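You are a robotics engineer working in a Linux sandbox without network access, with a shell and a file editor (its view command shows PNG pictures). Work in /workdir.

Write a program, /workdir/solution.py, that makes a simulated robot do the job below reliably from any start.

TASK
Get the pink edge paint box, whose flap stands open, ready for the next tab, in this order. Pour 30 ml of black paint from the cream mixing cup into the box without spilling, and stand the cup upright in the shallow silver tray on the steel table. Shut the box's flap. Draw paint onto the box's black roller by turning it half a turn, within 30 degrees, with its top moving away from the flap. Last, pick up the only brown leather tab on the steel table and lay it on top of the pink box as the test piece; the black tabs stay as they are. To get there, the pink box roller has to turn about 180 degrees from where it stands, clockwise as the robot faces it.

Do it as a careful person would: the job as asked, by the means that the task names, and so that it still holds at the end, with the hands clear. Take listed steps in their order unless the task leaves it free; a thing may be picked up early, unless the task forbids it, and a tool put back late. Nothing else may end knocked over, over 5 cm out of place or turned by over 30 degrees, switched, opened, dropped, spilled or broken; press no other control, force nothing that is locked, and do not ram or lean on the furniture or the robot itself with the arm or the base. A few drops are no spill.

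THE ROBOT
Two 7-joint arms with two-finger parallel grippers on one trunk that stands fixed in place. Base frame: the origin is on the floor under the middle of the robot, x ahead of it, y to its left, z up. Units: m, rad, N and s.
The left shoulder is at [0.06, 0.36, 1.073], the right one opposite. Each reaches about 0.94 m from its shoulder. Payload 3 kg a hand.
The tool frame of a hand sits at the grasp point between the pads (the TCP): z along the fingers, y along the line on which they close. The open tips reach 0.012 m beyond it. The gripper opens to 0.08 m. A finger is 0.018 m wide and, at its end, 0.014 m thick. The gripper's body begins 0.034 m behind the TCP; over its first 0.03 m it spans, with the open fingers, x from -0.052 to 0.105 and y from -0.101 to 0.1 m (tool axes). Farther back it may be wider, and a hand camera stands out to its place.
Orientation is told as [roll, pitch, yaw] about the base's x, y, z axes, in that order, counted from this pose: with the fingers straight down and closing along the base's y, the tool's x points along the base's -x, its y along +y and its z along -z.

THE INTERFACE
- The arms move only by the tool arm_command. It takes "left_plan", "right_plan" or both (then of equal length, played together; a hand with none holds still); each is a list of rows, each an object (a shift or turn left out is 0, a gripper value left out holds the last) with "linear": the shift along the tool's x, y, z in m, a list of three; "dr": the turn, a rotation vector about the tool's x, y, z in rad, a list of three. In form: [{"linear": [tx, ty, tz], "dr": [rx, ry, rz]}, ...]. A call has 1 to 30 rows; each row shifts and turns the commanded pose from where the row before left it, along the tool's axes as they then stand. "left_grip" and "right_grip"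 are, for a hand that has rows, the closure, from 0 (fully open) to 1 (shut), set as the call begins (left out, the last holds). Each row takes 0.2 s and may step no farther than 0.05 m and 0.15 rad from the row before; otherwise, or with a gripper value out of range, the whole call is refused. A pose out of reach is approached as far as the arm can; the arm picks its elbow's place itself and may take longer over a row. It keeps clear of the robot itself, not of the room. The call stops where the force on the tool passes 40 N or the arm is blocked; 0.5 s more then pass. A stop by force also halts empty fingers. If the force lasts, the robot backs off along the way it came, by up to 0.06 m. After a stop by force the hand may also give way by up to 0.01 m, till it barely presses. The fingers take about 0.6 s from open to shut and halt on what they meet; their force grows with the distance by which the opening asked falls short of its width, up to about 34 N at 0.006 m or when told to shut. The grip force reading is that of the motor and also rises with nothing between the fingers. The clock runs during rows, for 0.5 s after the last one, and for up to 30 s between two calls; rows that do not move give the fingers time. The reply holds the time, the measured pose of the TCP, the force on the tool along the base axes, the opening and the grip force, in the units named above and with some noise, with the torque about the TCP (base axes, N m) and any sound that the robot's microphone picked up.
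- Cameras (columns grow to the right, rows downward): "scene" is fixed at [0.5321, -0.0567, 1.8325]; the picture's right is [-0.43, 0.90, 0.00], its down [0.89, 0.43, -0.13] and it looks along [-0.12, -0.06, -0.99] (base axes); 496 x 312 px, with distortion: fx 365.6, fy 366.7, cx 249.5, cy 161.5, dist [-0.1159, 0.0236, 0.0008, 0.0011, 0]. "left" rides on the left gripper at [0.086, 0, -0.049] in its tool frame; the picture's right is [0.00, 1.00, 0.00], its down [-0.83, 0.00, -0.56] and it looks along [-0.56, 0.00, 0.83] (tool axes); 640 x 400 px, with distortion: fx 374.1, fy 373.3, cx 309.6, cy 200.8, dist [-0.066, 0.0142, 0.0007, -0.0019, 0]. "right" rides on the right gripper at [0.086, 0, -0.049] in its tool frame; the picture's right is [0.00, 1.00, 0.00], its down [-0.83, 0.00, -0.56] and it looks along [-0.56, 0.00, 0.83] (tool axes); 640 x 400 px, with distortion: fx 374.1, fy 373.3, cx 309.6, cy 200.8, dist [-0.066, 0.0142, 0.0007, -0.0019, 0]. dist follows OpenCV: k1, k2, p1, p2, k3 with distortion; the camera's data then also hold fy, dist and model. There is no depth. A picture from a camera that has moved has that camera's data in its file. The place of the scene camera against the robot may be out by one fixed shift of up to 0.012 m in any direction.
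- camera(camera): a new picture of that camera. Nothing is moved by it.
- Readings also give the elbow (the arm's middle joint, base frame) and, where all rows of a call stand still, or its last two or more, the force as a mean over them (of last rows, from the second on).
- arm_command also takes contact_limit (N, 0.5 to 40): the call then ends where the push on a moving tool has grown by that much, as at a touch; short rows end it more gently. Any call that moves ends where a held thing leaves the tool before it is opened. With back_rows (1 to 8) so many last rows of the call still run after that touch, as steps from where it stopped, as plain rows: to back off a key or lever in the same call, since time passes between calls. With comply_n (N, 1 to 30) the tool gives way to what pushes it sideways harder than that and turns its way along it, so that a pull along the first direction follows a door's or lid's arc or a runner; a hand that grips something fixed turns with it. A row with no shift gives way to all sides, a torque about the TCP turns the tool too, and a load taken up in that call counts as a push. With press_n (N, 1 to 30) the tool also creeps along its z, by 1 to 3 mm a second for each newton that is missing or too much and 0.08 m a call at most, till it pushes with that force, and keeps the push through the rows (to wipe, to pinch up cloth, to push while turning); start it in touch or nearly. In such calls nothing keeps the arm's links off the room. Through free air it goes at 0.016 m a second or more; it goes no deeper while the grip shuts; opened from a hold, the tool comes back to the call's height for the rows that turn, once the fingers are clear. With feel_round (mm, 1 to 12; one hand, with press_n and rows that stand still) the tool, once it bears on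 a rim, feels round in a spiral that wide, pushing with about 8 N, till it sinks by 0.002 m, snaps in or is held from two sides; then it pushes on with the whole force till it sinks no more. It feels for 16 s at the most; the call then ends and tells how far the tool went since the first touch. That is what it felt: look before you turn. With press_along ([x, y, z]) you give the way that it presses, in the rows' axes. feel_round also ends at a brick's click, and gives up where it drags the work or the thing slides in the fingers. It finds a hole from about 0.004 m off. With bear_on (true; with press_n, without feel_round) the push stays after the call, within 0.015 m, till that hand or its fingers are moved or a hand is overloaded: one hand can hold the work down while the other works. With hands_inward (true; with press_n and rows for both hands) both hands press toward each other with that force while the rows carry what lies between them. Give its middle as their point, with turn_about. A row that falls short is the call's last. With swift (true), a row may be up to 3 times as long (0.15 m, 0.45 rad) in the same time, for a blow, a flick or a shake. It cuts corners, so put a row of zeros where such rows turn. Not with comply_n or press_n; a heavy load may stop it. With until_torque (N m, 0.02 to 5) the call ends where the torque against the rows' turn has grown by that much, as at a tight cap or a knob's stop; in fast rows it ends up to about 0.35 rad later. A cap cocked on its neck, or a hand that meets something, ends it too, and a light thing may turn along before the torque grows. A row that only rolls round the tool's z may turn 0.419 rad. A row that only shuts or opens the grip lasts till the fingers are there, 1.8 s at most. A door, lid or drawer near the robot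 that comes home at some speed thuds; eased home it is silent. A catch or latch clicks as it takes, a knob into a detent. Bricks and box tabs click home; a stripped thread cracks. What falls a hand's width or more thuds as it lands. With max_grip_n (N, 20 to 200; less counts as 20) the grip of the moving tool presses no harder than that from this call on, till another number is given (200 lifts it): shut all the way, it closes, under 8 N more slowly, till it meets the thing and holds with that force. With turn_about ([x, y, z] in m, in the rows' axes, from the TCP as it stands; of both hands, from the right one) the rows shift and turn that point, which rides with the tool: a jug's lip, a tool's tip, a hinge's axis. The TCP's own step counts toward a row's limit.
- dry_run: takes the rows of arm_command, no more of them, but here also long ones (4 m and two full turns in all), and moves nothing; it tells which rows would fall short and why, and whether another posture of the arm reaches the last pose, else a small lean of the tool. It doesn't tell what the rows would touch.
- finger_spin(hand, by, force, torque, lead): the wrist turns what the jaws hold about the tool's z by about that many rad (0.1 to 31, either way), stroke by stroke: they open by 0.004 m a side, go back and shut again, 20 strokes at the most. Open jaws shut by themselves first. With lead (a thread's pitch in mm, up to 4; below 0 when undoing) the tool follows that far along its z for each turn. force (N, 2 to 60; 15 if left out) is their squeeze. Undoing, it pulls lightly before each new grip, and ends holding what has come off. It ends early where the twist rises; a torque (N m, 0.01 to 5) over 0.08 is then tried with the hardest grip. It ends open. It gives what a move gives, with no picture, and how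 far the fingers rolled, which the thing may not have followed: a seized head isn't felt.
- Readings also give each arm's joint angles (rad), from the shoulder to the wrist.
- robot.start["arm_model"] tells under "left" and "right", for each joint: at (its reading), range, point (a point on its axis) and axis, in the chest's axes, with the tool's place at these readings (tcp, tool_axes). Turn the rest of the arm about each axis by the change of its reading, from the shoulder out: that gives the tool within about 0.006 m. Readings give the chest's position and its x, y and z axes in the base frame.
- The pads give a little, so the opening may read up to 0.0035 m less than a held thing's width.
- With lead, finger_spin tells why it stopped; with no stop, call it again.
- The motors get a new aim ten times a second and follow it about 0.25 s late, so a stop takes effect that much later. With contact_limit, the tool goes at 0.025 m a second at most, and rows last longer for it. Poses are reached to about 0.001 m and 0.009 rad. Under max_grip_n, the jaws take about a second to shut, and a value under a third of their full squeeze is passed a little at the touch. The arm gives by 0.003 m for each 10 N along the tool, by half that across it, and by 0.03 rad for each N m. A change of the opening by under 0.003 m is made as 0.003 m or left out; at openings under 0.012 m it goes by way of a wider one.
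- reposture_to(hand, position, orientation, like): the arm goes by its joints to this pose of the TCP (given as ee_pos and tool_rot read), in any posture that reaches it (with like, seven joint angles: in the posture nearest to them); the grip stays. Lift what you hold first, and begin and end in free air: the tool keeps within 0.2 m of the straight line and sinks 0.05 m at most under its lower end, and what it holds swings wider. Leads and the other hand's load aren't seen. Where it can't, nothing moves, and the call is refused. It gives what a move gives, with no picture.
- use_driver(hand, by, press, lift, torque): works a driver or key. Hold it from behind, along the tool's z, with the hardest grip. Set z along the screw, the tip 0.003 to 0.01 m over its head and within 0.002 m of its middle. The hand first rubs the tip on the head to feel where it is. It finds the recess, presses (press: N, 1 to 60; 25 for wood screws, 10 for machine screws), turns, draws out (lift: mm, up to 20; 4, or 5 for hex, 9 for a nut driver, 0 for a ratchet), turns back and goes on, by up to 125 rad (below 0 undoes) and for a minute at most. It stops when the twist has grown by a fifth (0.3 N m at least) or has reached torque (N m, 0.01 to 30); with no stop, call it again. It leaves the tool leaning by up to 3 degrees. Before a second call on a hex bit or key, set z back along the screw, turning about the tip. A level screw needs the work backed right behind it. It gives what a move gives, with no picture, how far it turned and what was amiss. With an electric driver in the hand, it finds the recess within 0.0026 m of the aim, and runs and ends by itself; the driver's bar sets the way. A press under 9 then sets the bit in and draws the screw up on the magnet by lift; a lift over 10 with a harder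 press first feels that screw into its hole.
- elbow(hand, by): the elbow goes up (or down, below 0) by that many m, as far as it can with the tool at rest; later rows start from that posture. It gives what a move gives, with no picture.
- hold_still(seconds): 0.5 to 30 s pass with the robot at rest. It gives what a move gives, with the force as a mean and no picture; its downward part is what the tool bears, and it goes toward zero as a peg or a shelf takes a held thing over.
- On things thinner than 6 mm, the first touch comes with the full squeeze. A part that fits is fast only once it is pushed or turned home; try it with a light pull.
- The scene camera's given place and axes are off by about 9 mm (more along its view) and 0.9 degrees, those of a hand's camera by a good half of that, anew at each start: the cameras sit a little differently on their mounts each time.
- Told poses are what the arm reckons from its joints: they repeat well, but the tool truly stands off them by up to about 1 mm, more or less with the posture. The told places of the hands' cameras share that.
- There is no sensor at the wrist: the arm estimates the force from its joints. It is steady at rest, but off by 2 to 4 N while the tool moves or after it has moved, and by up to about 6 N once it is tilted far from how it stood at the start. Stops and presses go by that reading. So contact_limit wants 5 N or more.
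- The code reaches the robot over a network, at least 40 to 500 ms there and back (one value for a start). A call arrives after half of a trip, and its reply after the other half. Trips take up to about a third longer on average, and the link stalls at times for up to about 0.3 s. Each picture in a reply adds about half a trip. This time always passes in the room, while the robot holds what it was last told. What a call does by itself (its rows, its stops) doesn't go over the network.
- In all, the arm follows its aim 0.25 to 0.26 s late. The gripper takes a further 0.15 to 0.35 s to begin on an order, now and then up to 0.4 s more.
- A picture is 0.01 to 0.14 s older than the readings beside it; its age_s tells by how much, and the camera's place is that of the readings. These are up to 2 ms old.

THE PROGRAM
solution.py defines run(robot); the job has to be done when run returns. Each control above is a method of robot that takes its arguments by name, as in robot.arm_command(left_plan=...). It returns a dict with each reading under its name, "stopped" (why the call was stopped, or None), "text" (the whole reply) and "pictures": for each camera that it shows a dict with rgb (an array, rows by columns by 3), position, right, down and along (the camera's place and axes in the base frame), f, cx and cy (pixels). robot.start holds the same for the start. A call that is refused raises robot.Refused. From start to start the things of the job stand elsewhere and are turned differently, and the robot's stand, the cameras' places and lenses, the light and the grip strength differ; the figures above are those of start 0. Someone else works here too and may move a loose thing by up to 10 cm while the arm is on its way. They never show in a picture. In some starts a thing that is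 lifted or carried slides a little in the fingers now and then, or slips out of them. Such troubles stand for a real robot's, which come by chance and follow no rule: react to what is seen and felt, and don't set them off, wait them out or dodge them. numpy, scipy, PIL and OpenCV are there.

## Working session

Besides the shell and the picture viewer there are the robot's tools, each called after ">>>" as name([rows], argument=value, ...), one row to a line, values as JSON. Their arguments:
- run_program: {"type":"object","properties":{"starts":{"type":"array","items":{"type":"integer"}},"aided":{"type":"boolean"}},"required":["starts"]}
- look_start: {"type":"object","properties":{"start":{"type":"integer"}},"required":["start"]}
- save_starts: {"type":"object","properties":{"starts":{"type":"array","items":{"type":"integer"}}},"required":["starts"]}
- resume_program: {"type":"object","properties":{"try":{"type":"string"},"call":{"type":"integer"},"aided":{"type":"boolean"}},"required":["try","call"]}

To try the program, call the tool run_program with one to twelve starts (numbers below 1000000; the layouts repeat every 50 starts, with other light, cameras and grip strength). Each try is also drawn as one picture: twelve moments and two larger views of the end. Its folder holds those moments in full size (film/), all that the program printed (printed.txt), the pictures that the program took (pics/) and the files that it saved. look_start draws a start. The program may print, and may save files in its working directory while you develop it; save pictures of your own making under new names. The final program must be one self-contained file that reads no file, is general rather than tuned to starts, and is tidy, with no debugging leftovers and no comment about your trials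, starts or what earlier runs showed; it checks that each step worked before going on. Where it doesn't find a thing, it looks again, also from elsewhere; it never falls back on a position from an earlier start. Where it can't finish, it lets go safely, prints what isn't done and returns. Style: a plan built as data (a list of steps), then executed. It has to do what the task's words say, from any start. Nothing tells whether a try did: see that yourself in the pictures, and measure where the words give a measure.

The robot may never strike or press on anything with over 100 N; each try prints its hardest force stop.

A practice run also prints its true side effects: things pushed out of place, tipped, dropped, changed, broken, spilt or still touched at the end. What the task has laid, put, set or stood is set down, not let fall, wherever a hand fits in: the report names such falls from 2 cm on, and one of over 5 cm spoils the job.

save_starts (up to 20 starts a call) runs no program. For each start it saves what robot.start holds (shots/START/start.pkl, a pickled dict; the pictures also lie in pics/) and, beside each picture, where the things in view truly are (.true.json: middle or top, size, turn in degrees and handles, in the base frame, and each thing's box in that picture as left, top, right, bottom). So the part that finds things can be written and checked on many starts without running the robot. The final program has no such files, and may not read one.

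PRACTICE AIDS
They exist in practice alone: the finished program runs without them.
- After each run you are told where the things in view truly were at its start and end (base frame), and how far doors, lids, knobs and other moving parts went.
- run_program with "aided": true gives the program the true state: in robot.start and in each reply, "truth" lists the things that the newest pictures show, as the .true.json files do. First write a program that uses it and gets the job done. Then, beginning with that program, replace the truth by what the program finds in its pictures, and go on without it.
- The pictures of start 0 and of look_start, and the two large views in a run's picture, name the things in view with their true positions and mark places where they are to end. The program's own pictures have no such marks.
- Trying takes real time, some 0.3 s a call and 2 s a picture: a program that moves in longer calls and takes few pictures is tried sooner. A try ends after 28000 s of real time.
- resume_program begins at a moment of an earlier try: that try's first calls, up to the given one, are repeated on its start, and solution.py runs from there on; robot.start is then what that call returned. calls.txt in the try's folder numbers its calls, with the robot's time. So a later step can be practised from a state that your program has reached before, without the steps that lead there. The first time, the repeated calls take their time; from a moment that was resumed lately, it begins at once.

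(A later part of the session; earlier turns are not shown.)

>>> run_program(starts=[432,433,434,435,436,437,438,439,440,441,442,443])

```text
start 432: the program ran to its end; ended at 621 s after 278 calls; force stops 1, the hardest at 40 N; side effects: none; picture: runs/065_start432/film.png
truly, at the start (base frame, m): mixing cup middle [0.559, -0.265, 0.795], turned 38.0 degrees; edge paint box middle [0.36, -0.194, 0.788], turned -95.0 degrees; drying tray middle [0.801, -0.234, 0.758], turned 0.0 degrees; pink paint box flap middle [0.36, -0.195, 0.838], turned to 115.0 degrees (shut 0.0, open 115.0); pink box roller middle [0.358, -0.224, 0.794], turned to 0.0 degrees (shut 0.0, open 360.0); leather tab middle [0.354, 0.34, 0.751], turned 28.0 degrees; leather tab middle [0.447, 0.014, 0.753], turned -79.0 degrees; leather tab middle [0.478, -0.017, 0.761], turned 74.0 degrees; leather tab middle [0.439, 0.028, 0.751], turned -40.0 degrees; leather tab middle [0.462, -0.042, 0.761], turned -64.0 degrees; leather tab middle [0.37, 0.003, 0.751], turned -68.0 degrees; leather tab middle [0.441, -0.044, 0.758], turned 54.0 degrees; leather tab middle [0.47, 0.025, 0.752], turned 75.0 degrees; leather tab middle [0.485, -0.04, 0.763], turned 6.0 degrees; leather tab middle [0.482, 0.03, 0.754], turned 33.0 degrees; leather tab middle [0.465, 0.002, 0.751], turned -96.0 degrees
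truly, at the end (base frame, m): mixing cup middle [0.78, -0.248, 0.797], turned 49.0 degrees; edge paint box middle [0.361, -0.194, 0.788], turned -95.0 degrees; drying tray middle [0.801, -0.234, 0.758], turned -1.0 degrees; pink paint box flap middle [0.364, -0.153, 0.807], turned to -0.0 degrees (shut 0.0, open 115.0); pink box roller middle [0.358, -0.224, 0.794], turned to 188.3 degrees (shut 0.0, open 360.0); leather tab middle [0.362, -0.168, 0.809], turned 176.0 degrees; wiping rag middle [0.436, 0.143, 0.76], its own corners [[0.357, 0.187, 0.759], [0.362, 0.091, 0.762], [0.51, 0.07, 0.757], [0.502, 0.163, 0.76]], 39% lying open
truly, parts that move: pink paint box flap turns from 0 (shut) to 115 (open) degrees: 115 at the start, -0 to 115 on the way, -0 at the end; pink box roller turns from 0 (shut) to 360 (open) degrees: 0 at the start, 0 to 189.4 on the way, 188.3 at the end
Poured 29.6 ml.
Turned the roller by 172 degrees.
Trying to lay the brown tab on the box: the fingers find no room round the tab.
Trying to lay the brown tab on the box: the fingers find no room round the tab.
Trying to lay the brown tab on the box: the fingers find no room round the tab.
Trying to lay the brown tab on the box: the fingers find no room round the tab.
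Done.

start 433: the program ran to its end; ended at 258 s after 128 calls; force stops 0; side effects: none; picture: runs/065_start433/film.png
truly, at the start (base frame, m): mixing cup middle [0.545, -0.194, 0.795], turned 33.0 degrees; edge paint box middle [0.36, -0.144, 0.788], turned -95.0 degrees; drying tray middle [0.7, -0.195, 0.758], turned 0.0 degrees; pink paint box flap middle [0.36, -0.145, 0.838], turned to 115.0 degrees (shut 0.0, open 115.0); pink box roller middle [0.358, -0.174, 0.794], turned to 0.0 degrees (shut 0.0, open 360.0); leather tab middle [0.335, 0.273, 0.751], turned 92.0 degrees; round bamboo stand middle [0.374, -0.149, 0.759], turned -90.0 degrees; lid middle [0.92, -0.005, 0.893], turned 180.0 degrees; leather tab middle [0.639, 0.126, 0.758], turned -51.0 degrees; leather tab middle [0.684, 0.121, 0.757], turned -33.0 degrees; leather tab middle [0.642, 0.101, 0.759], turned 30.0 degrees; leather tab middle [0.666, 0.124, 0.756], turned -36.0 degrees; leather tab middle [0.656, 0.102, 0.756], turned -8.0 degrees; leather tab middle [0.681, 0.09, 0.757], turned -89.0 degrees; leather tab middle [0.675, 0.119, 0.754], turned 8.0 degrees; leather tab middle [0.645, 0.083, 0.757], turned -15.0 degrees
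truly, at the end (base frame, m): mixing cup middle [0.674, -0.208, 0.797], turned 44.0 degrees; edge paint box middle [0.361, -0.144, 0.788], turned -95.0 degrees; drying tray middle [0.7, -0.195, 0.758], turned 0.0 degrees; pink paint box flap middle [0.364, -0.103, 0.807], turned to -0.0 degrees (shut 0.0, open 115.0); leather tab middle [0.364, -0.118, 0.809], turned -5.0 degrees; wiping rag middle [0.436, 0.193, 0.76], its own corners [[0.357, 0.237, 0.759], [0.362, 0.141, 0.762], [0.51, 0.12, 0.757], [0.502, 0.213, 0.76]], 39% lying open; leather tab middle [0.499, 0.126, 0.751], turned -45.0 degrees; leather tab middle [0.519, 0.092, 0.758], turned 1.0 degrees; leather tab middle [0.482, 0.08, 0.754], turned 33.0 degrees; leather tab middle [0.516, 0.082, 0.756], turned -33.0 degrees; leather tab middle [0.439, 0.077, 0.751], turned -40.0 degrees; leather tab middle [0.47, 0.075, 0.752], turned 75.0 degrees; leather tab middle [0.509, 0.073, 0.757], turned 5.0 degrees; leather tab middle [0.545, 0.08, 0.758], turned -39.0 degrees; leather tab middle [0.561, 0.09, 0.756], turned 33.0 degrees
truly, parts that move: pink paint box flap turns from 0 (shut) to 115 (open) degrees: 115 at the start, -0 to 115 on the way, -0 at the end; pink box roller turns from 0 (shut) to 360 (open) degrees: 0 at the start, 0 to 191.1 on the way, 191.1 at the end
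Poured 30.7 ml.
Turned the roller by 172 degrees.
Done.

start 434: the program ran to its end; ended at 322 s after 196 calls; force stops 0; side effects: none; picture: runs/065_start434/film.png
truly, at the start (base frame, m): mixing cup middle [0.609, -0.253, 0.795], turned -85.0 degrees; edge paint box middle [0.46, -0.194, 0.788], turned -95.0 degrees; drying tray middle [0.8, -0.245, 0.758], turned 0.0 degrees; pink paint box flap middle [0.46, -0.195, 0.838], turned to 115.0 degrees (shut 0.0, open 115.0); pink box roller middle [0.458, -0.224, 0.794], turned to 0.0 degrees (shut 0.0, open 360.0); leather tab middle [0.577, 0.29, 0.751], turned 159.0 degrees; leather tab middle [0.446, 0.014, 0.751], turned -66.0 degrees; leather tab middle [0.47, 0.003, 0.751], turned -68.0 degrees; wiping rag middle [0.536, 0.143, 0.76], its own corners [[0.457, 0.187, 0.759], [0.462, 0.091, 0.762], [0.61, 0.07, 0.757], [0.602, 0.163, 0.76]], 39% lying open; leather tab middle [0.539, 0.028, 0.751], turned -40.0 degrees; leather tab middle [0.547, 0.014, 0.753], turned -79.0 degrees; leather tab middle [0.424, 0.007, 0.751], turned -88.0 degrees; leather tab middle [0.57, 0.025, 0.752], turned 75.0 degrees; leather tab middle [0.582, 0.03, 0.754], turned 33.0 degrees; leather tab middle [0.578, -0.017, 0.761], turned 74.0 degrees; leather tab middle [0.565, 0.002, 0.751], turned -96.0 degrees
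truly, at the end (base frame, m): mixing cup middle [0.774, -0.259, 0.797], turned -77.0 degrees; edge paint box middle [0.461, -0.194, 0.788], turned -95.0 degrees; drying tray middle [0.8, -0.245, 0.758], turned 0.0 degrees; pink paint box flap middle [0.464, -0.153, 0.807], turned to -0.0 degrees (shut 0.0, open 115.0); pink box roller middle [0.458, -0.224, 0.794], turned to 173.7 degrees (shut 0.0, open 360.0); leather tab middle [0.461, -0.168, 0.809], turned 176.0 degrees; wiping rag middle [0.536, 0.143, 0.76], its own corners [[0.457, 0.187, 0.759], [0.462, 0.091, 0.762], [0.61, 0.07, 0.757], [0.602, 0.163, 0.76]], 39% lying open
truly, parts that move: pink paint box flap turns from 0 (shut) to 115 (open) degrees: 115 at the start, -0 to 115 on the way, -0 at the end; pink box roller turns from 0 (shut) to 360 (open) degrees: 0 at the start, -0.7 to 174 on the way, 173.7 at the end
Poured 28.9 ml.
Turned the roller by 174 degrees.
Done.

start 435: the program ran to its end; ended at 436 s after 309 calls; force stops 1, the hardest at 40 N; side effects: none; picture: runs/065_start435/film.png
truly, at the start (base frame, m): mixing cup middle [0.596, -0.202, 0.795], turned -60.0 degrees; edge paint box middle [0.41, -0.144, 0.788], turned -95.0 degrees; drying tray middle [0.75, -0.195, 0.758], turned 0.0 degrees; pink paint box flap middle [0.41, -0.145, 0.838], turned to 115.0 degrees (shut 0.0, open 115.0); pink box roller middle [0.408, -0.174, 0.794], turned to 0.0 degrees (shut 0.0, open 360.0); leather tab middle [0.447, 0.323, 0.751], turned -168.0 degrees; leather tab middle [0.689, 0.127, 0.758], turned -51.0 degrees; leather tab middle [0.672, 0.113, 0.756], turned -4.0 degrees; leather tab middle [0.677, 0.121, 0.755], turned 25.0 degrees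; leather tab middle [0.622, 0.09, 0.758], turned -68.0 degrees; leather tab middle [0.688, 0.125, 0.754], turned -52.0 degrees; leather tab middle [0.644, 0.098, 0.754], turned 14.0 degrees; leather tab middle [0.611, 0.09, 0.756], turned 33.0 degrees; leather tab middle [0.692, 0.101, 0.759], turned 30.0 degrees; leather tab middle [0.595, 0.08, 0.758], turned -39.0 degrees; leather tab middle [0.569, 0.092, 0.758], turned 1.0 degrees
truly, at the end (base frame, m): mixing cup middle [0.728, -0.21, 0.797], turned -50.0 degrees; edge paint box middle [0.411, -0.144, 0.788], turned -95.0 degrees; drying tray middle [0.75, -0.195, 0.758], turned 0.0 degrees; pink paint box flap middle [0.414, -0.103, 0.807], turned to -0.0 degrees (shut 0.0, open 115.0); pink box roller middle [0.408, -0.174, 0.794], turned to 180.6 degrees (shut 0.0, open 360.0); leather tab middle [0.413, -0.118, 0.809], turned 176.0 degrees; wiping rag middle [0.486, 0.193, 0.76], its own corners [[0.407, 0.237, 0.759], [0.412, 0.141, 0.762], [0.56, 0.12, 0.757], [0.552, 0.213, 0.76]], 39% lying open; leather tab middle [0.549, 0.126, 0.751], turned -45.0 degrees; leather tab middle [0.489, 0.078, 0.751], turned -40.0 degrees
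truly, parts that move: pink paint box flap turns from 0 (shut) to 115 (open) degrees: 115 at the start, -0 to 115 on the way, -0 at the end; pink box roller turns from 0 (shut) to 360 (open) degrees: 0 at the start, 0 to 180.9 on the way, 180.6 at the end
Poured 30.2 ml.
Turned the roller by 177 degrees.
Done.

start 436: the program ran to its end; ended at 253 s after 173 calls; force stops 1, the hardest at 40 N; side effects: none; picture: runs/065_start436/film.png
truly, at the start (base frame, m): mixing cup middle [0.573, -0.26, 0.795], turned 167.0 degrees; edge paint box middle [0.41, -0.194, 0.788], turned -95.0 degrees; drying tray middle [0.75, -0.245, 0.758], turned 0.0 degrees; pink paint box flap middle [0.41, -0.195, 0.838], turned to 115.0 degrees (shut 0.0, open 115.0); pink box roller middle [0.408, -0.224, 0.794], turned to 0.0 degrees (shut 0.0, open 360.0); leather tab middle [0.583, 0.173, 0.751], turned -72.0 degrees; round bamboo stand middle [0.424, -0.198, 0.759], turned -90.0 degrees; leather tab middle [0.534, -0.164, 0.753], turned -30.0 degrees; leather tab middle [0.51, -0.144, 0.761], turned 11.0 degrees; leather tab middle [0.523, -0.146, 0.759], turned -12.0 degrees; leather tab middle [0.52, -0.153, 0.753], turned 18.0 degrees; leather tab middle [0.374, 0.007, 0.751], turned -88.0 degrees; leather tab middle [0.396, 0.014, 0.751], turned -66.0 degrees; leather tab middle [0.543, -0.147, 0.754], turned -25.0 degrees; leather tab middle [0.494, -0.136, 0.755], turned -35.0 degrees; leather tab middle [0.536, -0.147, 0.751], turned -16.0 degrees
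truly, at the end (base frame, m): mixing cup middle [0.724, -0.259, 0.797], turned 178.0 degrees; edge paint box middle [0.411, -0.194, 0.788], turned -95.0 degrees; drying tray middle [0.75, -0.245, 0.758], turned 0.0 degrees; pink paint box flap middle [0.414, -0.153, 0.807], turned to -0.0 degrees (shut 0.0, open 115.0); leather tab middle [0.415, -0.165, 0.809], turned 175.0 degrees; wiping rag middle [0.486, 0.143, 0.76], its own corners [[0.407, 0.187, 0.759], [0.412, 0.091, 0.762], [0.559, 0.07, 0.757], [0.552, 0.163, 0.76]], 39% lying open
truly, parts that move: pink paint box flap turns from 0 (shut) to 115 (open) degrees: 115 at the start, -0 to 115 on the way, -0 at the end; pink box roller turns from 0 (shut) to 360 (open) degrees: 0 at the start, 0 to 190.7 on the way, 189.2 at the end
Poured 29.3 ml.
Turned the roller by 179 degrees.
Done.

start 437: the program ran to its end; ended at 264 s after 184 calls; force stops 0; side effects: none; picture: runs/065_start437/film.png
truly, at the start (base frame, m): mixing cup middle [0.64, -0.23, 0.795], turned -90.0 degrees; edge paint box middle [0.46, -0.194, 0.788], turned -95.0 degrees; drying tray middle [0.8, -0.245, 0.758], turned 0.0 degrees; pink paint box flap middle [0.46, -0.195, 0.838], turned to 115.0 degrees (shut 0.0, open 115.0); pink box roller middle [0.458, -0.224, 0.794], turned to 0.0 degrees (shut 0.0, open 360.0); leather tab middle [0.595, 0.276, 0.751], turned 163.0 degrees; round bamboo stand middle [0.474, -0.198, 0.759], turned -90.0 degrees; leather tab middle [0.619, 0.042, 0.758], turned 1.0 degrees; leather tab middle [0.645, 0.03, 0.758], turned -39.0 degrees; leather tab middle [0.672, 0.04, 0.758], turned -68.0 degrees; leather tab middle [0.616, 0.032, 0.756], turned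 -33.0 degrees; leather tab middle [0.661, 0.04, 0.756], turned 33.0 degrees; leather tab middle [0.609, 0.023, 0.757], turned 5.0 degrees; leather tab middle [0.626, 0.047, 0.753], turned 3.0 degrees; leather tab middle [0.599, 0.076, 0.751], turned -45.0 degrees; leather tab middle [0.662, 0.044, 0.752], turned 7.0 degrees
truly, at the end (base frame, m): mixing cup middle [0.774, -0.258, 0.797], turned -79.0 degrees; edge paint box middle [0.461, -0.194, 0.788], turned -95.0 degrees; drying tray middle [0.8, -0.245, 0.758], turned 0.0 degrees; pink paint box flap middle [0.464, -0.153, 0.807], turned to -0.0 degrees (shut 0.0, open 115.0); pink box roller middle [0.458, -0.224, 0.794], turned to 178.8 degrees (shut 0.0, open 360.0); leather tab middle [0.463, -0.166, 0.809], turned 176.0 degrees; wiping rag middle [0.536, 0.143, 0.76], its own corners [[0.457, 0.187, 0.759], [0.462, 0.091, 0.762], [0.61, 0.07, 0.757], [0.602, 0.163, 0.76]], 39% lying open
truly, parts that move: pink paint box flap turns from 0 (shut) to 115 (open) degrees: 115 at the start, -0 to 115 on the way, -0 at the end; pink box roller turns from 0 (shut) to 360 (open) degrees: 0 at the start, 0 to 178.8 on the way, 178.8 at the end
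Poured 29.1 ml.
Turned the roller by 172 degrees.
Done.

start 438: the program ran to its end; ended at 226 s after 128 calls; force stops 0; side effects: none; picture: runs/065_start438/film.png
truly, at the start (base frame, m): mixing cup middle [0.656, -0.203, 0.795], turned -60.0 degrees; edge paint box middle [0.36, -0.144, 0.788], turned -95.0 degrees; drying tray middle [0.853, -0.153, 0.758], turned -104.0 degrees; pink paint box flap middle [0.36, -0.145, 0.838], turned to 115.0 degrees (shut 0.0, open 115.0); pink box roller middle [0.358, -0.174, 0.794], turned to 0.0 degrees (shut 0.0, open 360.0); leather tab middle [0.469, 0.363, 0.751], turned 95.0 degrees; leather tab middle [0.462, 0.008, 0.761], turned -64.0 degrees; leather tab middle [0.441, 0.005, 0.758], turned 54.0 degrees; leather tab middle [0.478, 0.033, 0.761], turned 74.0 degrees; leather tab middle [0.421, -0.025, 0.76], turned -30.0 degrees; leather tab middle [0.485, 0.01, 0.763], turned 6.0 degrees; leather tab middle [0.447, 0.064, 0.753], turned -79.0 degrees; leather tab middle [0.426, -0.002, 0.754], turned 37.0 degrees; leather tab middle [0.432, -0.026, 0.758], turned 3.0 degrees; leather tab middle [0.458, 0.002, 0.756], turned 25.0 degrees; leather tab middle [0.37, 0.053, 0.751], turned -68.0 degrees
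truly, at the end (base frame, m): mixing cup middle [0.837, -0.177, 0.797], turned -50.0 degrees; edge paint box middle [0.36, -0.144, 0.788], turned -95.0 degrees; drying tray middle [0.853, -0.153, 0.758], turned -104.0 degrees; pink paint box flap middle [0.364, -0.102, 0.807], turned to -0.0 degrees (shut 0.0, open 115.0); pink box roller middle [0.358, -0.174, 0.794], turned to 178.0 degrees (shut 0.0, open 360.0); leather tab middle [0.364, -0.117, 0.809], turned -4.0 degrees; wiping rag middle [0.436, 0.193, 0.76], its own corners [[0.357, 0.237, 0.759], [0.362, 0.141, 0.762], [0.51, 0.12, 0.757], [0.502, 0.213, 0.76]], 39% lying open; leather tab middle [0.499, 0.126, 0.751], turned -45.0 degrees; leather tab middle [0.519, 0.092, 0.758], turned 1.0 degrees; leather tab middle [0.482, 0.08, 0.754], turned 33.0 degrees; leather tab middle [0.516, 0.082, 0.756], turned -33.0 degrees; leather tab middle [0.439, 0.077, 0.751], turned -40.0 degrees; leather tab middle [0.47, 0.075, 0.752], turned 75.0 degrees; leather tab middle [0.509, 0.073, 0.757], turned 5.0 degrees
truly, parts that move: pink paint box flap turns from 0 (shut) to 115 (open) degrees: 115 at the start, -0 to 115 on the way, -0 at the end; pink box roller turns from 0 (shut) to 360 (open) degrees: 0 at the start, 0 to 180.8 on the way, 178 at the end
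Poured 29.8 ml.
Turned the roller by 174 degrees.
Done.

start 439: the program ran to its end; ended at 218 s after 138 calls; force stops 0; side effects: none; picture: runs/065_start439/film.png
truly, at the start (base frame, m): mixing cup middle [0.527, -0.151, 0.795], turned -33.0 degrees; edge paint box middle [0.36, -0.094, 0.788], turned -95.0 degrees; drying tray middle [0.7, -0.145, 0.758], turned 0.0 degrees; pink paint box flap middle [0.36, -0.095, 0.838], turned to 115.0 degrees (shut 0.0, open 115.0); pink box roller middle [0.358, -0.124, 0.794], turned to 0.0 degrees (shut 0.0, open 360.0); leather tab middle [0.639, 0.177, 0.758], turned -51.0 degrees; leather tab middle [0.666, 0.174, 0.756], turned -36.0 degrees; leather tab middle [0.638, 0.175, 0.754], turned -52.0 degrees; leather tab middle [0.654, 0.187, 0.752], turned -19.0 degrees; leather tab middle [0.627, 0.171, 0.755], turned 25.0 degrees; leather tab middle [0.622, 0.163, 0.756], turned -4.0 degrees; leather tab middle [0.642, 0.151, 0.759], turned 30.0 degrees; leather tab middle [0.684, 0.171, 0.757], turned -33.0 degrees; leather tab middle [0.675, 0.169, 0.754], turned 8.0 degrees; leather tab middle [0.656, 0.152, 0.756], turned -8.0 degrees; leather tab middle [0.657, 0.165, 0.752], turned -55.0 degrees
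truly, at the end (base frame, m): mixing cup middle [0.677, -0.16, 0.797], turned -23.0 degrees; edge paint box middle [0.361, -0.094, 0.788], turned -95.0 degrees; drying tray middle [0.7, -0.145, 0.758], turned 0.0 degrees; pink paint box flap middle [0.364, -0.052, 0.807], turned to -0.0 degrees (shut 0.0, open 115.0); leather tab middle [0.364, -0.067, 0.809], turned -4.0 degrees; wiping rag middle [0.436, 0.243, 0.76], its own corners [[0.357, 0.287, 0.759], [0.362, 0.191, 0.762], [0.51, 0.17, 0.757], [0.502, 0.263, 0.76]], 39% lying open; leather tab middle [0.499, 0.176, 0.751], turned -45.0 degrees; leather tab middle [0.519, 0.142, 0.758], turned 1.0 degrees; leather tab middle [0.482, 0.13, 0.754], turned 33.0 degrees; leather tab middle [0.516, 0.132, 0.756], turned -33.0 degrees; leather tab middle [0.439, 0.128, 0.751], turned -40.0 degrees; leather tab middle [0.47, 0.125, 0.752], turned 75.0 degrees; leather tab middle [0.509, 0.123, 0.757], turned 5.0 degrees; leather tab middle [0.545, 0.13, 0.758], turned -39.0 degrees; leather tab middle [0.561, 0.14, 0.756], turned 33.0 degrees; leather tab middle [0.447, 0.114, 0.753], turned -79.0 degrees
truly, parts that move: pink paint box flap turns from 0 (shut) to 115 (open) degrees: 115 at the start, -0 to 115 on the way, -0 at the end; pink box roller turns from 0 (shut) to 360 (open) degrees: 0 at the start, 0 to 189.7 on the way, 188.6 at the end
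Poured 29.1 ml.
Turned the roller by 177 degrees.
Done.

start 440: the program ran to its end; ended at 406 s after 316 calls; force stops 2, the hardest at 40 N; side effects: none; picture: runs/065_start440/film.png
truly, at the start (base frame, m): mixing cup middle [0.54, -0.23, 0.795], turned -90.0 degrees; edge paint box middle [0.36, -0.194, 0.788], turned -95.0 degrees; drying tray middle [0.7, -0.245, 0.758], turned 0.0 degrees; pink paint box flap middle [0.36, -0.195, 0.838], turned to 115.0 degrees (shut 0.0, open 115.0); pink box roller middle [0.358, -0.224, 0.794], turned to 0.0 degrees (shut 0.0, open 360.0); leather tab middle [0.316, 0.255, 0.751], turned -174.0 degrees; leather tab middle [0.627, -0.015, 0.762], turned 18.0 degrees; leather tab middle [0.639, -0.011, 0.761], turned 20.0 degrees; leather tab middle [0.641, -0.027, 0.759], turned -39.0 degrees; leather tab middle [0.661, -0.031, 0.762], turned -12.0 degrees; leather tab middle [0.618, -0.039, 0.757], turned 41.0 degrees; leather tab middle [0.611, 0.001, 0.757], turned -78.0 degrees; leather tab middle [0.652, -0.004, 0.76], turned -21.0 degrees; leather tab middle [0.628, -0.061, 0.758], turned -19.0 degrees; leather tab middle [0.614, -0.033, 0.755], turned -33.0 degrees; leather tab middle [0.615, -0.077, 0.759], turned -22.0 degrees
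truly, at the end (base frame, m): mixing cup middle [0.677, -0.262, 0.797], turned -79.0 degrees; edge paint box middle [0.361, -0.194, 0.788], turned -95.0 degrees; drying tray middle [0.7, -0.245, 0.758], turned 0.0 degrees; pink paint box flap middle [0.364, -0.152, 0.807], turned to -0.0 degrees (shut 0.0, open 115.0); leather tab middle [0.365, -0.168, 0.809], turned 175.0 degrees; wiping rag middle [0.436, 0.143, 0.76], its own corners [[0.357, 0.187, 0.759], [0.362, 0.091, 0.762], [0.51, 0.07, 0.757], [0.502, 0.163, 0.76]], 39% lying open
truly, parts that move: pink paint box flap turns from 0 (shut) to 115 (open) degrees: 115 at the start, -0 to 115 on the way, -0 at the end; pink box roller turns from 0 (shut) to 360 (open) degrees: 0 at the start, 0 to 190.5 on the way, 190.4 at the end
Poured 30.2 ml.
Turned the roller by 172 degrees.
Done.

start 441: the program ran to its end; ended at 235 s after 150 calls; force stops 0; side effects: none; picture: runs/065_start441/film.png
truly, at the start (base frame, m): mixing cup middle [0.64, -0.13, 0.795], turned -90.0 degrees; edge paint box middle [0.46, -0.094, 0.788], turned -95.0 degrees; drying tray middle [0.8, -0.145, 0.758], turned 0.0 degrees; pink paint box flap middle [0.46, -0.095, 0.838], turned to 115.0 degrees (shut 0.0, open 115.0); pink box roller middle [0.458, -0.124, 0.794], turned to 0.0 degrees (shut 0.0, open 360.0); leather tab middle [0.641, 0.228, 0.751], turned 30.0 degrees; round bamboo stand middle [0.474, -0.098, 0.759], turned -90.0 degrees; leather tab middle [0.56, -0.044, 0.761], turned 11.0 degrees; leather tab middle [0.578, 0.083, 0.761], turned 74.0 degrees; leather tab middle [0.584, -0.064, 0.753], turned -30.0 degrees; leather tab middle [0.585, 0.06, 0.763], turned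 6.0 degrees; leather tab middle [0.573, -0.046, 0.759], turned -12.0 degrees; leather tab middle [0.57, -0.053, 0.753], turned 18.0 degrees; leather tab middle [0.562, 0.058, 0.761], turned -64.0 degrees; leather tab middle [0.544, -0.036, 0.755], turned -35.0 degrees; leather tab middle [0.588, 0.075, 0.759], turned -56.0 degrees
truly, at the end (base frame, m): mixing cup middle [0.778, -0.159, 0.797], turned -79.0 degrees; edge paint box middle [0.461, -0.094, 0.788], turned -95.0 degrees; drying tray middle [0.8, -0.145, 0.758], turned 0.0 degrees; pink paint box flap middle [0.464, -0.052, 0.807], turned to -0.0 degrees (shut 0.0, open 115.0); pink box roller middle [0.458, -0.124, 0.794], turned to 187.9 degrees (shut 0.0, open 360.0); leather tab middle [0.464, -0.068, 0.809], turned -4.0 degrees; wiping rag middle [0.539, 0.241, 0.76], its own corners [[0.46, 0.287, 0.759], [0.465, 0.189, 0.762], [0.614, 0.168, 0.757], [0.606, 0.26, 0.759]], 40% lying open; leather tab middle [0.446, 0.114, 0.751], turned -66.0 degrees; leather tab middle [0.599, 0.173, 0.751], turned -42.0 degrees; leather tab middle [0.539, 0.128, 0.751], turned -40.0 degrees; leather tab middle [0.424, 0.107, 0.751], turned -88.0 degrees; leather tab middle [0.47, 0.103, 0.751], turned -68.0 degrees; leather tab middle [0.547, 0.114, 0.753], turned -79.0 degrees; leather tab middle [0.582, 0.13, 0.754], turned 33.0 degrees; leather tab middle [0.57, 0.125, 0.752], turned 75.0 degrees; leather tab middle [0.619, 0.142, 0.758], turned 1.0 degrees
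truly, parts that move: pink paint box flap turns from 0 (shut) to 115 (open) degrees: 115 at the start, -0 to 115 on the way, -0 at the end; pink box roller turns from 0 (shut) to 360 (open) degrees: 0 at the start, 0 to 188.4 on the way, 187.9 at the end
Poured 29.6 ml.
Turned the roller by 179 degrees.
Done.

start 442: the program ran to its end; ended at 206 s after 128 calls; force stops 0; side effects: none; picture: runs/065_start442/film.png
truly, at the start (base frame, m): mixing cup middle [0.59, -0.28, 0.795], turned -90.0 degrees; edge paint box middle [0.41, -0.244, 0.788], turned -95.0 degrees; drying tray middle [0.75, -0.295, 0.758], turned 0.0 degrees; pink paint box flap middle [0.41, -0.245, 0.838], turned to 115.0 degrees (shut 0.0, open 115.0); pink box roller middle [0.408, -0.274, 0.794], turned to 0.0 degrees (shut 0.0, open 360.0); leather tab middle [0.461, 0.244, 0.751], turned -47.0 degrees; wiping rag middle [0.486, 0.093, 0.76], its own corners [[0.407, 0.137, 0.759], [0.412, 0.041, 0.762], [0.56, 0.02, 0.757], [0.552, 0.113, 0.76]], 39% lying open; leather tab middle [0.396, -0.036, 0.751], turned -66.0 degrees; leather tab middle [0.42, -0.047, 0.751], turned -68.0 degrees; leather tab middle [0.374, -0.043, 0.751], turned -88.0 degrees; leather tab middle [0.489, -0.022, 0.751], turned -40.0 degrees; leather tab middle [0.497, -0.036, 0.753], turned -79.0 degrees; leather tab middle [0.52, -0.025, 0.752], turned 75.0 degrees; leather tab middle [0.532, -0.02, 0.754], turned 33.0 degrees; leather tab middle [0.515, -0.048, 0.751], turned -96.0 degrees; leather tab middle [0.528, -0.067, 0.761], turned 74.0 degrees
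truly, at the end (base frame, m): mixing cup middle [0.723, -0.306, 0.797], turned -79.0 degrees; edge paint box middle [0.41, -0.244, 0.788], turned -94.0 degrees; drying tray middle [0.75, -0.295, 0.758], turned 0.0 degrees; pink paint box flap middle [0.413, -0.202, 0.807], turned to -0.0 degrees (shut 0.0, open 115.0); pink box roller middle [0.408, -0.274, 0.794], turned to 187.8 degrees (shut 0.0, open 360.0); leather tab middle [0.412, -0.218, 0.809], turned -4.0 degrees; wiping rag middle [0.486, 0.093, 0.76], its own corners [[0.407, 0.137, 0.759], [0.412, 0.041, 0.762], [0.56, 0.02, 0.757], [0.552, 0.113, 0.76]], 39% lying open
truly, parts that move: pink paint box flap turns from 0 (shut) to 115 (open) degrees: 115 at the start, -0 to 115 on the way, -0 at the end; pink box roller turns from 0 (shut) to 360 (open) degrees: 0 at the start, 0 to 187.8 on the way, 187.8 at the end
Poured 29.6 ml.
Turned the roller by 179 degrees.
Done.

start 443: the program ran to its end; ended at 351 s after 200 calls; force stops 1, the hardest at 40 N; side effects: none; picture: runs/065_start443/film.png
truly, at the start (base frame, m): mixing cup middle [0.577, -0.228, 0.795], turned 89.0 degrees; edge paint box middle [0.36, -0.194, 0.788], turned -95.0 degrees; drying tray middle [0.879, -0.225, 0.758], turned 156.0 degrees; pink paint box flap middle [0.36, -0.195, 0.838], turned to 115.0 degrees (shut 0.0, open 115.0); pink box roller middle [0.358, -0.224, 0.794], turned to 0.0 degrees (shut 0.0, open 360.0); lid middle [0.92, -0.055, 0.893], turned 180.0 degrees; leather tab middle [0.627, -0.015, 0.762], turned 18.0 degrees; leather tab middle [0.639, -0.011, 0.761], turned 20.0 degrees; leather tab middle [0.639, 0.019, 0.759], turned -7.0 degrees; leather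 tab middle [0.652, -0.004, 0.76], turned -21.0 degrees; leather tab middle [0.681, -0.006, 0.761], turned -16.0 degrees; leather tab middle [0.642, 0.051, 0.759], turned 30.0 degrees; leather tab middle [0.661, -0.031, 0.762], turned -12.0 degrees; leather tab middle [0.645, 0.033, 0.757], turned -15.0 degrees; leather tab middle [0.656, 0.017, 0.757], turned -5.0 degrees; leather tab middle [0.641, -0.027, 0.759], turned -39.0 degrees
truly, at the end (base frame, m): mixing cup middle [0.853, -0.229, 0.797], turned 100.0 degrees; edge paint box middle [0.361, -0.194, 0.788], turned -95.0 degrees; drying tray middle [0.879, -0.225, 0.758], turned 156.0 degrees; pink paint box flap middle [0.364, -0.152, 0.807], turned to -0.0 degrees (shut 0.0, open 115.0); pink box roller middle [0.358, -0.224, 0.794], turned to 129.8 degrees (shut 0.0, open 360.0); leather tab middle [0.363, -0.167, 0.809], turned 175.0 degrees; wiping rag middle [0.436, 0.144, 0.76], its own corners [[0.359, 0.19, 0.76], [0.361, 0.094, 0.761], [0.509, 0.069, 0.757], [0.503, 0.162, 0.759]], 40% lying open
truly, parts that move: pink paint box flap turns from 0 (shut) to 115 (open) degrees: 115 at the start, -0 to 115 on the way, -0 at the end; pink box roller turns from 0 (shut) to 360 (open) degrees: 0 at the start, 0 to 130.9 on the way, 129.8 at the end
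Poured 29.3 ml.
Turned the roller by 174 degrees.
Done.
```

```bash
cd /workdir && sed -n '/STEP turn the roller/,/STEP lay/p' runs/065_start443/log.txt | sed -E 's/ q \[[^]]*\]//' | cut -c1-190; echo; sed -n '/STEP turn the roller/,/STEP lay/p' runs/065_start440/log.txt | sed -E 's/ q \[[^]]*\]//' | cut -c1-150 | head -24
```

```text
STEP turn the roller half a turn
l t=155.5 [ 0.3573 -0.2244  0.89  ] az 176 ln 0.0 err [-0.   0.6  0.3] 0.2 F [-0.3, -1.3, 2.8] op 0.0 
  box again [ 0.36   -0.1939  0.808 ] -4.7 fit 0.90 
l t=157.8 [ 0.3581 -0.2165  0.833 ] az 175 ln 0.0 err [-0.2  0.1  0.1] 0.1 F [0.3, -0.1, -1.3] op 0.0 
l t=160.1 [ 0.358  -0.2165  0.821 ] az 175 ln 0.0 err [ 0.1 -0.4  3.7] 0.1 F [-0.7, -0.3, 1.3] op 0.0 MISS stopped in row 7 (left hand): the force on the tool changed by as much as was asked
l t=161.4 [ 0.3581 -0.2169  0.8232] az 175 ln 0.0 err [ 0.1 -0.1  1.3] 0.1 F [-1.0, -0.6, 2.8] op 0.0 
  pressed -0.0002 [-1.0, -0.6, 2.8]
l t=163.4 [ 0.3569 -0.2316  0.8237] az 175 ln 0.0 err [0.2 0.9 0.5] 0.0 F [-2.4, 0.7, 3.8] op 0.0 
l t=164.7 [ 0.357  -0.2312  0.8329] az 175 ln 0.0 err [-0.5 -0.2 -1. ] 0.0 F [0.3, 1.1, -1.2] op 0.0 
  roller met 0.8247 rolled 42.1 
l t=165.9 [ 0.3581 -0.2165  0.833 ] az 175 ln 0.0 err [ 0.7  0.4 -0.3] 0.4 F [-0.7, -0.8, 0.3] op 0.0 
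l t=168.1 [ 0.3584 -0.2163  0.821 ] az 175 ln 0.0 err [-0.2 -0.8  3.4] 0.0 F [-1.3, 1.6, 3.3] op 0.0 MISS stopped in row 6 (left hand): the force on the tool changed by as much as was asked;
l t=169.4 [ 0.3582 -0.2171  0.8229] az 175 ln 0.0 err [0.2 0.4 1.2] 0.1 F [-0.8, 0.9, 5.6] op 0.0 
  pressed -0.0003 [-0.8, 0.9, 5.6]
l t=171.3 [ 0.3571 -0.2316  0.8234] az 175 ln 0.0 err [0.3 0.8 0.6] 0.1 F [-3.5, 0.1, 6.9] op 0.0 
l t=172.6 [ 0.3572 -0.2313  0.8326] az 175 ln 0.0 err [-0.   0.9 -0.9] 0.1 F [-1.8, -0.1, 0.5] op 0.0 
  roller met 0.8244 rolled 85.4 
l t=173.7 [ 0.3581 -0.2165  0.833 ] az 175 ln 0.0 err [ 0.5  0.8 -1.1] 0.1 F [-1.8, 1.2, 0.3] op 0.0 
l t=175.5 [ 0.3583 -0.2162  0.821 ] az 175 ln 0.0 err [-0.2  0.2  6.5] 0.1 F [0.5, 0.0, 0.6] op 0.0 MISS stopped in row 4 (left hand): the force on the tool changed by as much as was asked; 
l t=176.9 [ 0.3581 -0.216   0.826 ] az 175 ln -0.0 err [ 0.2 -0.1  0.2] 0.1 F [1.2, -0.9, 1.4] op 0.0 
  pressed -0.0013 [1.2, -0.9, 1.4]
l t=178.8 [ 0.357  -0.2307  0.8261] az 175 ln 0.0 err [ 0.  -0.5 -0.4] 0.2 F [-1.2, 1.3, 1.7] op 0.0 
l t=180.1 [ 0.357  -0.2309  0.8349] az 175 ln 0.0 err [ 0.  -0.1  0.1] 0.0 F [0.0, 0.0, 0.3] op 0.0 
  roller met 0.8275 rolled 131.9 
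l t=181.4 [ 0.3581 -0.2165  0.833 ] az 175 ln 0.0 err [ 0.2 -0.   0.3] 0.0 F [-1.0, -1.0, 2.4] op 0.0 
l t=184.0 [ 0.3582 -0.2165  0.821 ] az 175 ln 0.0 err [ 0.1 -0.4  3.4] 0.2 F [0.4, 0.6, 3.9] op 0.0 MISS stopped in row 7 (left hand): the force on the tool changed by as much as was asked; 
l t=185.3 [ 0.3583 -0.2169  0.8229] az 175 ln -0.1 err [-0.1  0.1  1.3] 0.2 F [-1.0, -0.6, 5.0] op 0.0 
  pressed -0.0002 [-1.0, -0.6, 5.0]
l t=187.2 [ 0.3571 -0.2315  0.8234] az 175 ln 0.0 err [0.2 1.1 0.7] 0.2 F [-0.5, 2.1, 4.9] op 0.0 
l t=188.5 [ 0.3572 -0.2311  0.8327] az 175 ln 0.0 err [ 0.1  0.6 -1. ] 0.1 F [-1.8, -0.6, 1.3] op 0.0 
  roller met 0.8244 rolled 173.6 
l t=190.5 [ 0.36   -0.1939  0.92  ] az 175 ln 0.0 err [-0.2  0.1 -1.2] 0.4 F [-1.1, 3.2, -1.2] op 0.0 
  box again [ 0.3601 -0.194   0.808 ] -4.9 fit 0.93 
STEP lay the brown tab on the box

STEP turn the roller half a turn
l t=127.5 [ 0.3588 -0.2247  0.89  ] az 175 ln 0.0 err [0.1 0.4 0.1] 0.7 F [-0.1, 1.9, 0.5] op 0.0 
  box again [ 0.361  -0.1951  0.808 ] -4.7 fit 0.88 
l t=129.1 [ 0.3591 -0.2177  0.833 ] az 175 ln 0.0 err [-0.9 -0.5 -0.5] 0.2 F [-0.7, -0.1, 0.2] op 0.0 
l t=131.0 [ 0.3588 -0.2179  0.821 ] az 175 ln 0.0 err [-0.2 -0.8  4. ] 0.2 F [0.5, 0.8, 0.8] op 0.0 MISS stopped in row 6 (left hand): the force on th
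l t=132.0 [ 0.3586 -0.2187  0.8235] az 175 ln -0.0 err [-0.1  0.5  1.2] 0.1 F [-0.2, 0.8, 3.9] op 0.0 
  pressed -0.0003 [-0.2, 0.8, 3.9]
l t=133.6 [ 0.3574 -0.2331  0.824 ] az 175 ln 0.0 err [0.5 0.6 0.7] 0.3 F [-1.1, 2.2, 5.2] op 0.0 
l t=134.6 [ 0.3576 -0.2329  0.8333] az 175 ln 0.0 err [ 0.2  0.4 -1.5] 0.3 F [-0.1, 1.5, -0.2] op 0.0 
  roller met 0.825 rolled 43.8 
l t=135.3 [ 0.3591 -0.2177  0.833 ] az 175 ln 0.0 err [-0.3  0.4 -0.8] 0.5 F [-1.2, 1.5, 0.2] op 0.0 
l t=137.3 [ 0.359  -0.2175  0.821 ] az 175 ln 0.0 err [ 0.8 -1.   4.1] 0.3 F [0.1, 2.0, 2.0] op 0.0 MISS stopped in row 6 (left hand): the force on th
l t=138.3 [ 0.3598 -0.2185  0.8236] az 175 ln -0.0 err [-0.2  0.8  1.4] 0.2 F [0.3, 2.3, 5.1] op 0.0 
  pressed -0.0001 [0.3, 2.3, 5.1]
l t=139.9 [ 0.3585 -0.2328  0.8242] az 175 ln 0.0 err [-0.1  1.2  0.8] 0.3 F [0.9, 2.9, 2.1] op 0.0 
l t=140.9 [ 0.3585 -0.2323  0.8335] az 175 ln 0.0 err [-0.5 -0.2 -1. ] 0.2 F [-0.6, 1.5, -0.5] op 0.0 
  roller met 0.8251 rolled 86.6 
l t=141.7 [ 0.3591 -0.2177  0.833 ] az 175 ln 0.0 err [-0.9  0.7 -1. ] 0.4 F [-0.4, 0.8, -0.4] op 0.0 
l t=143.5 [ 0.3588 -0.2174  0.821 ] az 175 ln 0.0 err [ 0.1 -0.3  4. ] 0.5 F [-0.4, 1.7, 1.2] op 0.0 MISS stopped in row 6 (left hand): the force on t
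l t=144.5 [ 0.3589 -0.2177  0.8235] az 175 ln -0.5 err [0.  0.  1.4] 0.1 F [-0.4, 2.0, 2.7] op 0.0 
  pressed -0.0001 [-0.4, 2.0, 2.7]
l t=146.1 [ 0.3577 -0.2323  0.8241] az 175 ln 0.0 err [-0.1  0.7  0.8] 0.3 F [-0.3, 1.1, 2.4] op 0.0 
l t=147.1 [ 0.3577 -0.232   0.8334] az 175 ln 0.0 err [-0.9  0.6 -1.2] 0.3 F [-0.8, 0.9, 0.0] op 0.0 
  roller met 0.825 rolled 129.3 
```

```bash
cd /workdir && grep -E "STEP lay|MISS|free|pinch|  tab |UNWIND" runs/065_start432/log.txt | sed -n '/STEP lay/,$p' | sed -E 's/ q \[[^]]*\]//' | cut -c1-170 | head -70
```

```text
STEP lay the brown tab on the box
  tab [0.3546 0.3405 0.752 ] -153 
l t=186.3 [0.3566 0.3372 0.758 ] az 117 ln 0.0 err [-0.2 -0.1  4.5] 0.1 F [-0.2, -0.6, 0.2] op 0.042 MISS stopped in row 9 (left hand): the force on the tool changed by a
l t=188.8 [0.3564 0.3371 0.7626] az 117 ln 0.0 err [-0.4 -0.2 -0.1] 0.2 F [-1.0, -0.5, -0.5] op 0.0252 MISS stopped in row 1 (left hand): the force on the tool passed its
  pinch MISSED opening 0.0351 
  tab [0.3482 0.338  0.752 ] -156 
l t=198.0 [0.3497 0.3344 0.7668] az 114 ln 0.0 err [ 0.5  0.1 45.4] 0.2 F [0.3, -0.4, 0.9] op 0.042 MISS None
l t=213.8 [0.3502 0.3345 0.758 ] az 114 ln -0.1 err [-0.2 -0.3 49.2] 0.2 F [-0.1, -0.3, 1.0] op 0.042 MISS None
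  free blocked 114 twist 0.0 at 0.7952
l t=214.9 [0.3498 0.3343 0.839 ] az 114 ln 0.0 err [  0.1  -0.1 -31.2] 0.1 F [0.4, 0.2, 0.7] op 0.042 MISS None
l t=215.8 [0.3462 0.3426 0.839 ] az 114 ln 0.0 err [  4.   -8.2 -30.4] 0.1 F [0.8, -0.2, 0.8] op 0.042 MISS None
l t=219.3 [0.3463 0.3427 0.767 ] az 114 ln 0.0 err [-0.4  0.8 43.7] 0.6 F [0.1, -1.0, -0.5] op 0.042 MISS None
l t=234.7 [0.3459 0.3435 0.758 ] az 114 ln 0.5 err [ 0.2 -0.7 53.1] 0.1 F [0.5, -1.1, -0.5] op 0.042 MISS None
  free blocked 114 twist 0.0 at 0.7991
  tab [0.3482 0.3377 0.752 ] -156 
  free? [0.3483 0.3374 0.7512] 
l t=243.8 [0.3518 0.3362 0.7668] az 159 ln 0.0 err [-0.   0.7 43.5] 0.3 F [0.3, 0.4, 1.2] op 0.042 MISS None
l t=259.0 [0.3518 0.3369 0.758 ] az 159 ln -0.2 err [-0.7 -0.5  4.6] 0.3 F [0.2, -0.1, -0.5] op 0.042 MISS stopped in row 19 (left hand): the force on the tool changed by
l t=259.9 [0.3511 0.3364 0.8376] az 159 ln -0.2 err [  0.    0.9 -53.5] 0.3 F [-0.2, 0.4, -0.2] op 0.042 MISS None
l t=265.4 [0.3487 0.3374 0.7674] az 204 ln 0.0 err [-0.6 -0.5 43.5] 0.3 F [0.2, -0.9, 0.1] op 0.0252 MISS None
l t=281.0 [0.3481 0.3369 0.758 ] az 204 ln 0.3 err [ 0.6  0.4 50.2] 0.4 F [0.3, -0.9, 1.0] op 0.0252 MISS None
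  free blocked 204 twist 90 at 0.7962
l t=282.2 [0.3482 0.3377 0.839 ] az 204 ln 0.0 err [  0.7  -0.2 -28.9] 0.2 F [0.2, -0.9, 0.2] op 0.0252 MISS None
STEP lay the brown tab on the box
  tab [0.3479 0.3375 0.752 ] -155 
l t=293.7 [0.3497 0.3338 0.7672] az 115 ln 0.0 err [ 0.3  0.3 42.1] 0.2 F [0.5, -0.6, -0.3] op 0.042 MISS None
l t=309.0 [0.35   0.3341 0.758 ] az 115 ln -0.1 err [-0.5 -0.2 50.6] 0.4 F [0.7, -0.5, 0.3] op 0.042 MISS None
  free blocked 115 twist 0.0 at 0.7966
l t=310.1 [0.3496 0.3339 0.839 ] az 115 ln 0.0 err [  0.2  -0.1 -28.3] 0.4 F [0.9, -1.2, 0.0] op 0.042 MISS None
l t=313.1 [0.3459 0.3424 0.7671] az 115 ln 0.0 err [ 0.1  0.5 46.7] 0.2 F [-0.9, 0.2, 1.1] op 0.042 MISS None
l t=329.4 [0.346  0.3429 0.758 ] az 115 ln 0.0 err [-0.2 -0.1 55.1] 0.1 F [-1.6, 0.2, 0.7] op 0.042 MISS None
  free blocked 115 twist 0.0 at 0.8011
  tab [0.3478 0.3376 0.752 ] -155 
  free? [0.3479 0.3375 0.7514] 
l t=338.4 [0.3517 0.3365 0.7668] az 160 ln 0.0 err [ 0.1 -0.6 43.8] 0.2 F [0.1, 0.1, 0.2] op 0.042 MISS None
l t=353.5 [0.3518 0.3359 0.758 ] az 160 ln 0.2 err [-0.2  0.2  4.3] 0.0 F [0.7, 0.4, 0.1] op 0.042 MISS stopped in row 19 (left hand): the force on the tool changed by as
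l t=354.4 [0.3516 0.3361 0.8373] az 160 ln 0.2 err [  0.2   0.4 -52.8] 0.1 F [-0.4, 0.4, -1.1] op 0.042 MISS None
l t=359.7 [0.348  0.3378 0.7664] az 205 ln 0.0 err [-0.7 -0.2 44. ] 1.0 F [0.1, 0.7, -0.2] op 0.0252 MISS None
l t=375.1 [0.3473 0.3376 0.758 ] az 204 ln -0.0 err [ 0.  -0.1 51.6] 0.4 F [1.1, -0.5, -0.2] op 0.0252 MISS None
  free blocked 205 twist 90 at 0.7976
STEP lay the brown tab on the box
  tab [0.3482 0.3375 0.752 ] -155 
l t=387.4 [0.3501 0.334  0.7671] az 115 ln 0.0 err [-0.2 -0.9 43.3] 0.3 F [0.8, -0.2, 0.3] op 0.042 MISS None
l t=402.8 [0.3499 0.3331 0.758 ] az 115 ln 0.2 err [-0.4  1.1 48.6] 0.1 F [0.6, 0.5, 0.2] op 0.042 MISS None
  free blocked 115 twist 0.0 at 0.7946
l t=403.9 [0.3499 0.3339 0.839 ] az 115 ln 0.0 err [ -0.3   0.4 -31.7] 0.4 F [0.6, 1.2, 0.3] op 0.042 MISS None
l t=405.0 [0.3461 0.3421 0.839 ] az 115 ln 0.0 err [  4.   -7.8 -29.9] 0.3 F [0.8, 0.8, 0.4] op 0.042 MISS None
l t=408.4 [0.3459 0.3421 0.7669] az 115 ln 0.0 err [-0.1 -0.1 46.9] 0.2 F [0.0, -0.3, 0.7] op 0.042 MISS None
l t=424.7 [0.3458 0.342  0.758 ] az 115 ln -0.1 err [-0.2  0.4 54.7] 0.2 F [0.5, 0.3, 0.3] op 0.042 MISS None
  free blocked 115 twist 0.0 at 0.8007
  tab [0.3477 0.3378 0.752 ] -155 
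  free? [0.3478 0.3376 0.7513] 
l t=433.7 [0.3517 0.3361 0.7669] az 160 ln 0.0 err [ 0.2 -0.2 43.6] 0.5 F [0.0, 0.3, 1.4] op 0.042 MISS None
l t=448.9 [0.3519 0.3359 0.758 ] az 160 ln 0.2 err [-0.5 -0.1  4.3] 0.2 F [-0.5, 0.1, 1.6] op 0.042 MISS stopped in row 19 (left hand): the force on the tool changed by a
l t=449.9 [0.3514 0.3358 0.8373] az 160 ln 0.2 err [  0.6   0.9 -52.8] 0.3 F [-1.6, -0.6, 0.4] op 0.042 MISS None
l t=455.4 [0.3477 0.338  0.767 ] az 205 ln 0.0 err [ 0.2 -0.7 43.9] 0.4 F [0.0, 0.8, 0.3] op 0.0252 MISS None
l t=471.1 [0.3479 0.3373 0.758 ] az 205 ln -0.1 err [ 0.1  0.1 51.8] 0.3 F [0.5, 0.7, 0.5] op 0.0252 MISS None
  free blocked 205 twist 90 at 0.7978
STEP lay the brown tab on the box
  tab [0.3479 0.3376 0.752 ] -155 
l t=483.2 [0.3495 0.3341 0.7669] az 115 ln 0.0 err [-0.1 -0.3 42.3] 0.4 F [-0.6, 0.4, 1.9] op 0.042 MISS None
l t=498.5 [0.3494 0.3338 0.758 ] az 115 ln -0.1 err [ 0.   0.9 50.9] 0.1 F [-0.5, 0.3, 1.3] op 0.042 MISS None
  free blocked 115 twist 0.0 at 0.7969
l t=502.9 [0.346  0.3421 0.7668] az 115 ln 0.0 err [-0.2  0.2 45.1] 0.2 F [0.5, 0.8, 1.4] op 0.042 MISS None
l t=518.9 [0.3458 0.3423 0.758 ] az 115 ln 0.1 err [-0.1 -0.1 54. ] 0.2 F [0.9, 0.4, 1.7] op 0.042 MISS None
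  free blocked 115 twist 0.0 at 0.8000
  tab [0.3481 0.3378 0.752 ] -155 
  free? [0.3482 0.3378 0.7519] 
l t=527.8 [0.3519 0.3367 0.7669] az 160 ln 0.0 err [-0.4 -0.5 43.7] 0.2 F [-0.3, 1.6, 0.9] op 0.042 MISS None
l t=543.2 [0.3515 0.3362 0.758 ] az 160 ln 0.1 err [0.3 0.5 4.4] 0.0 F [0.0, -0.3, 2.0] op 0.042 MISS stopped in row 20 (left hand): the force on the tool changed by as m
```

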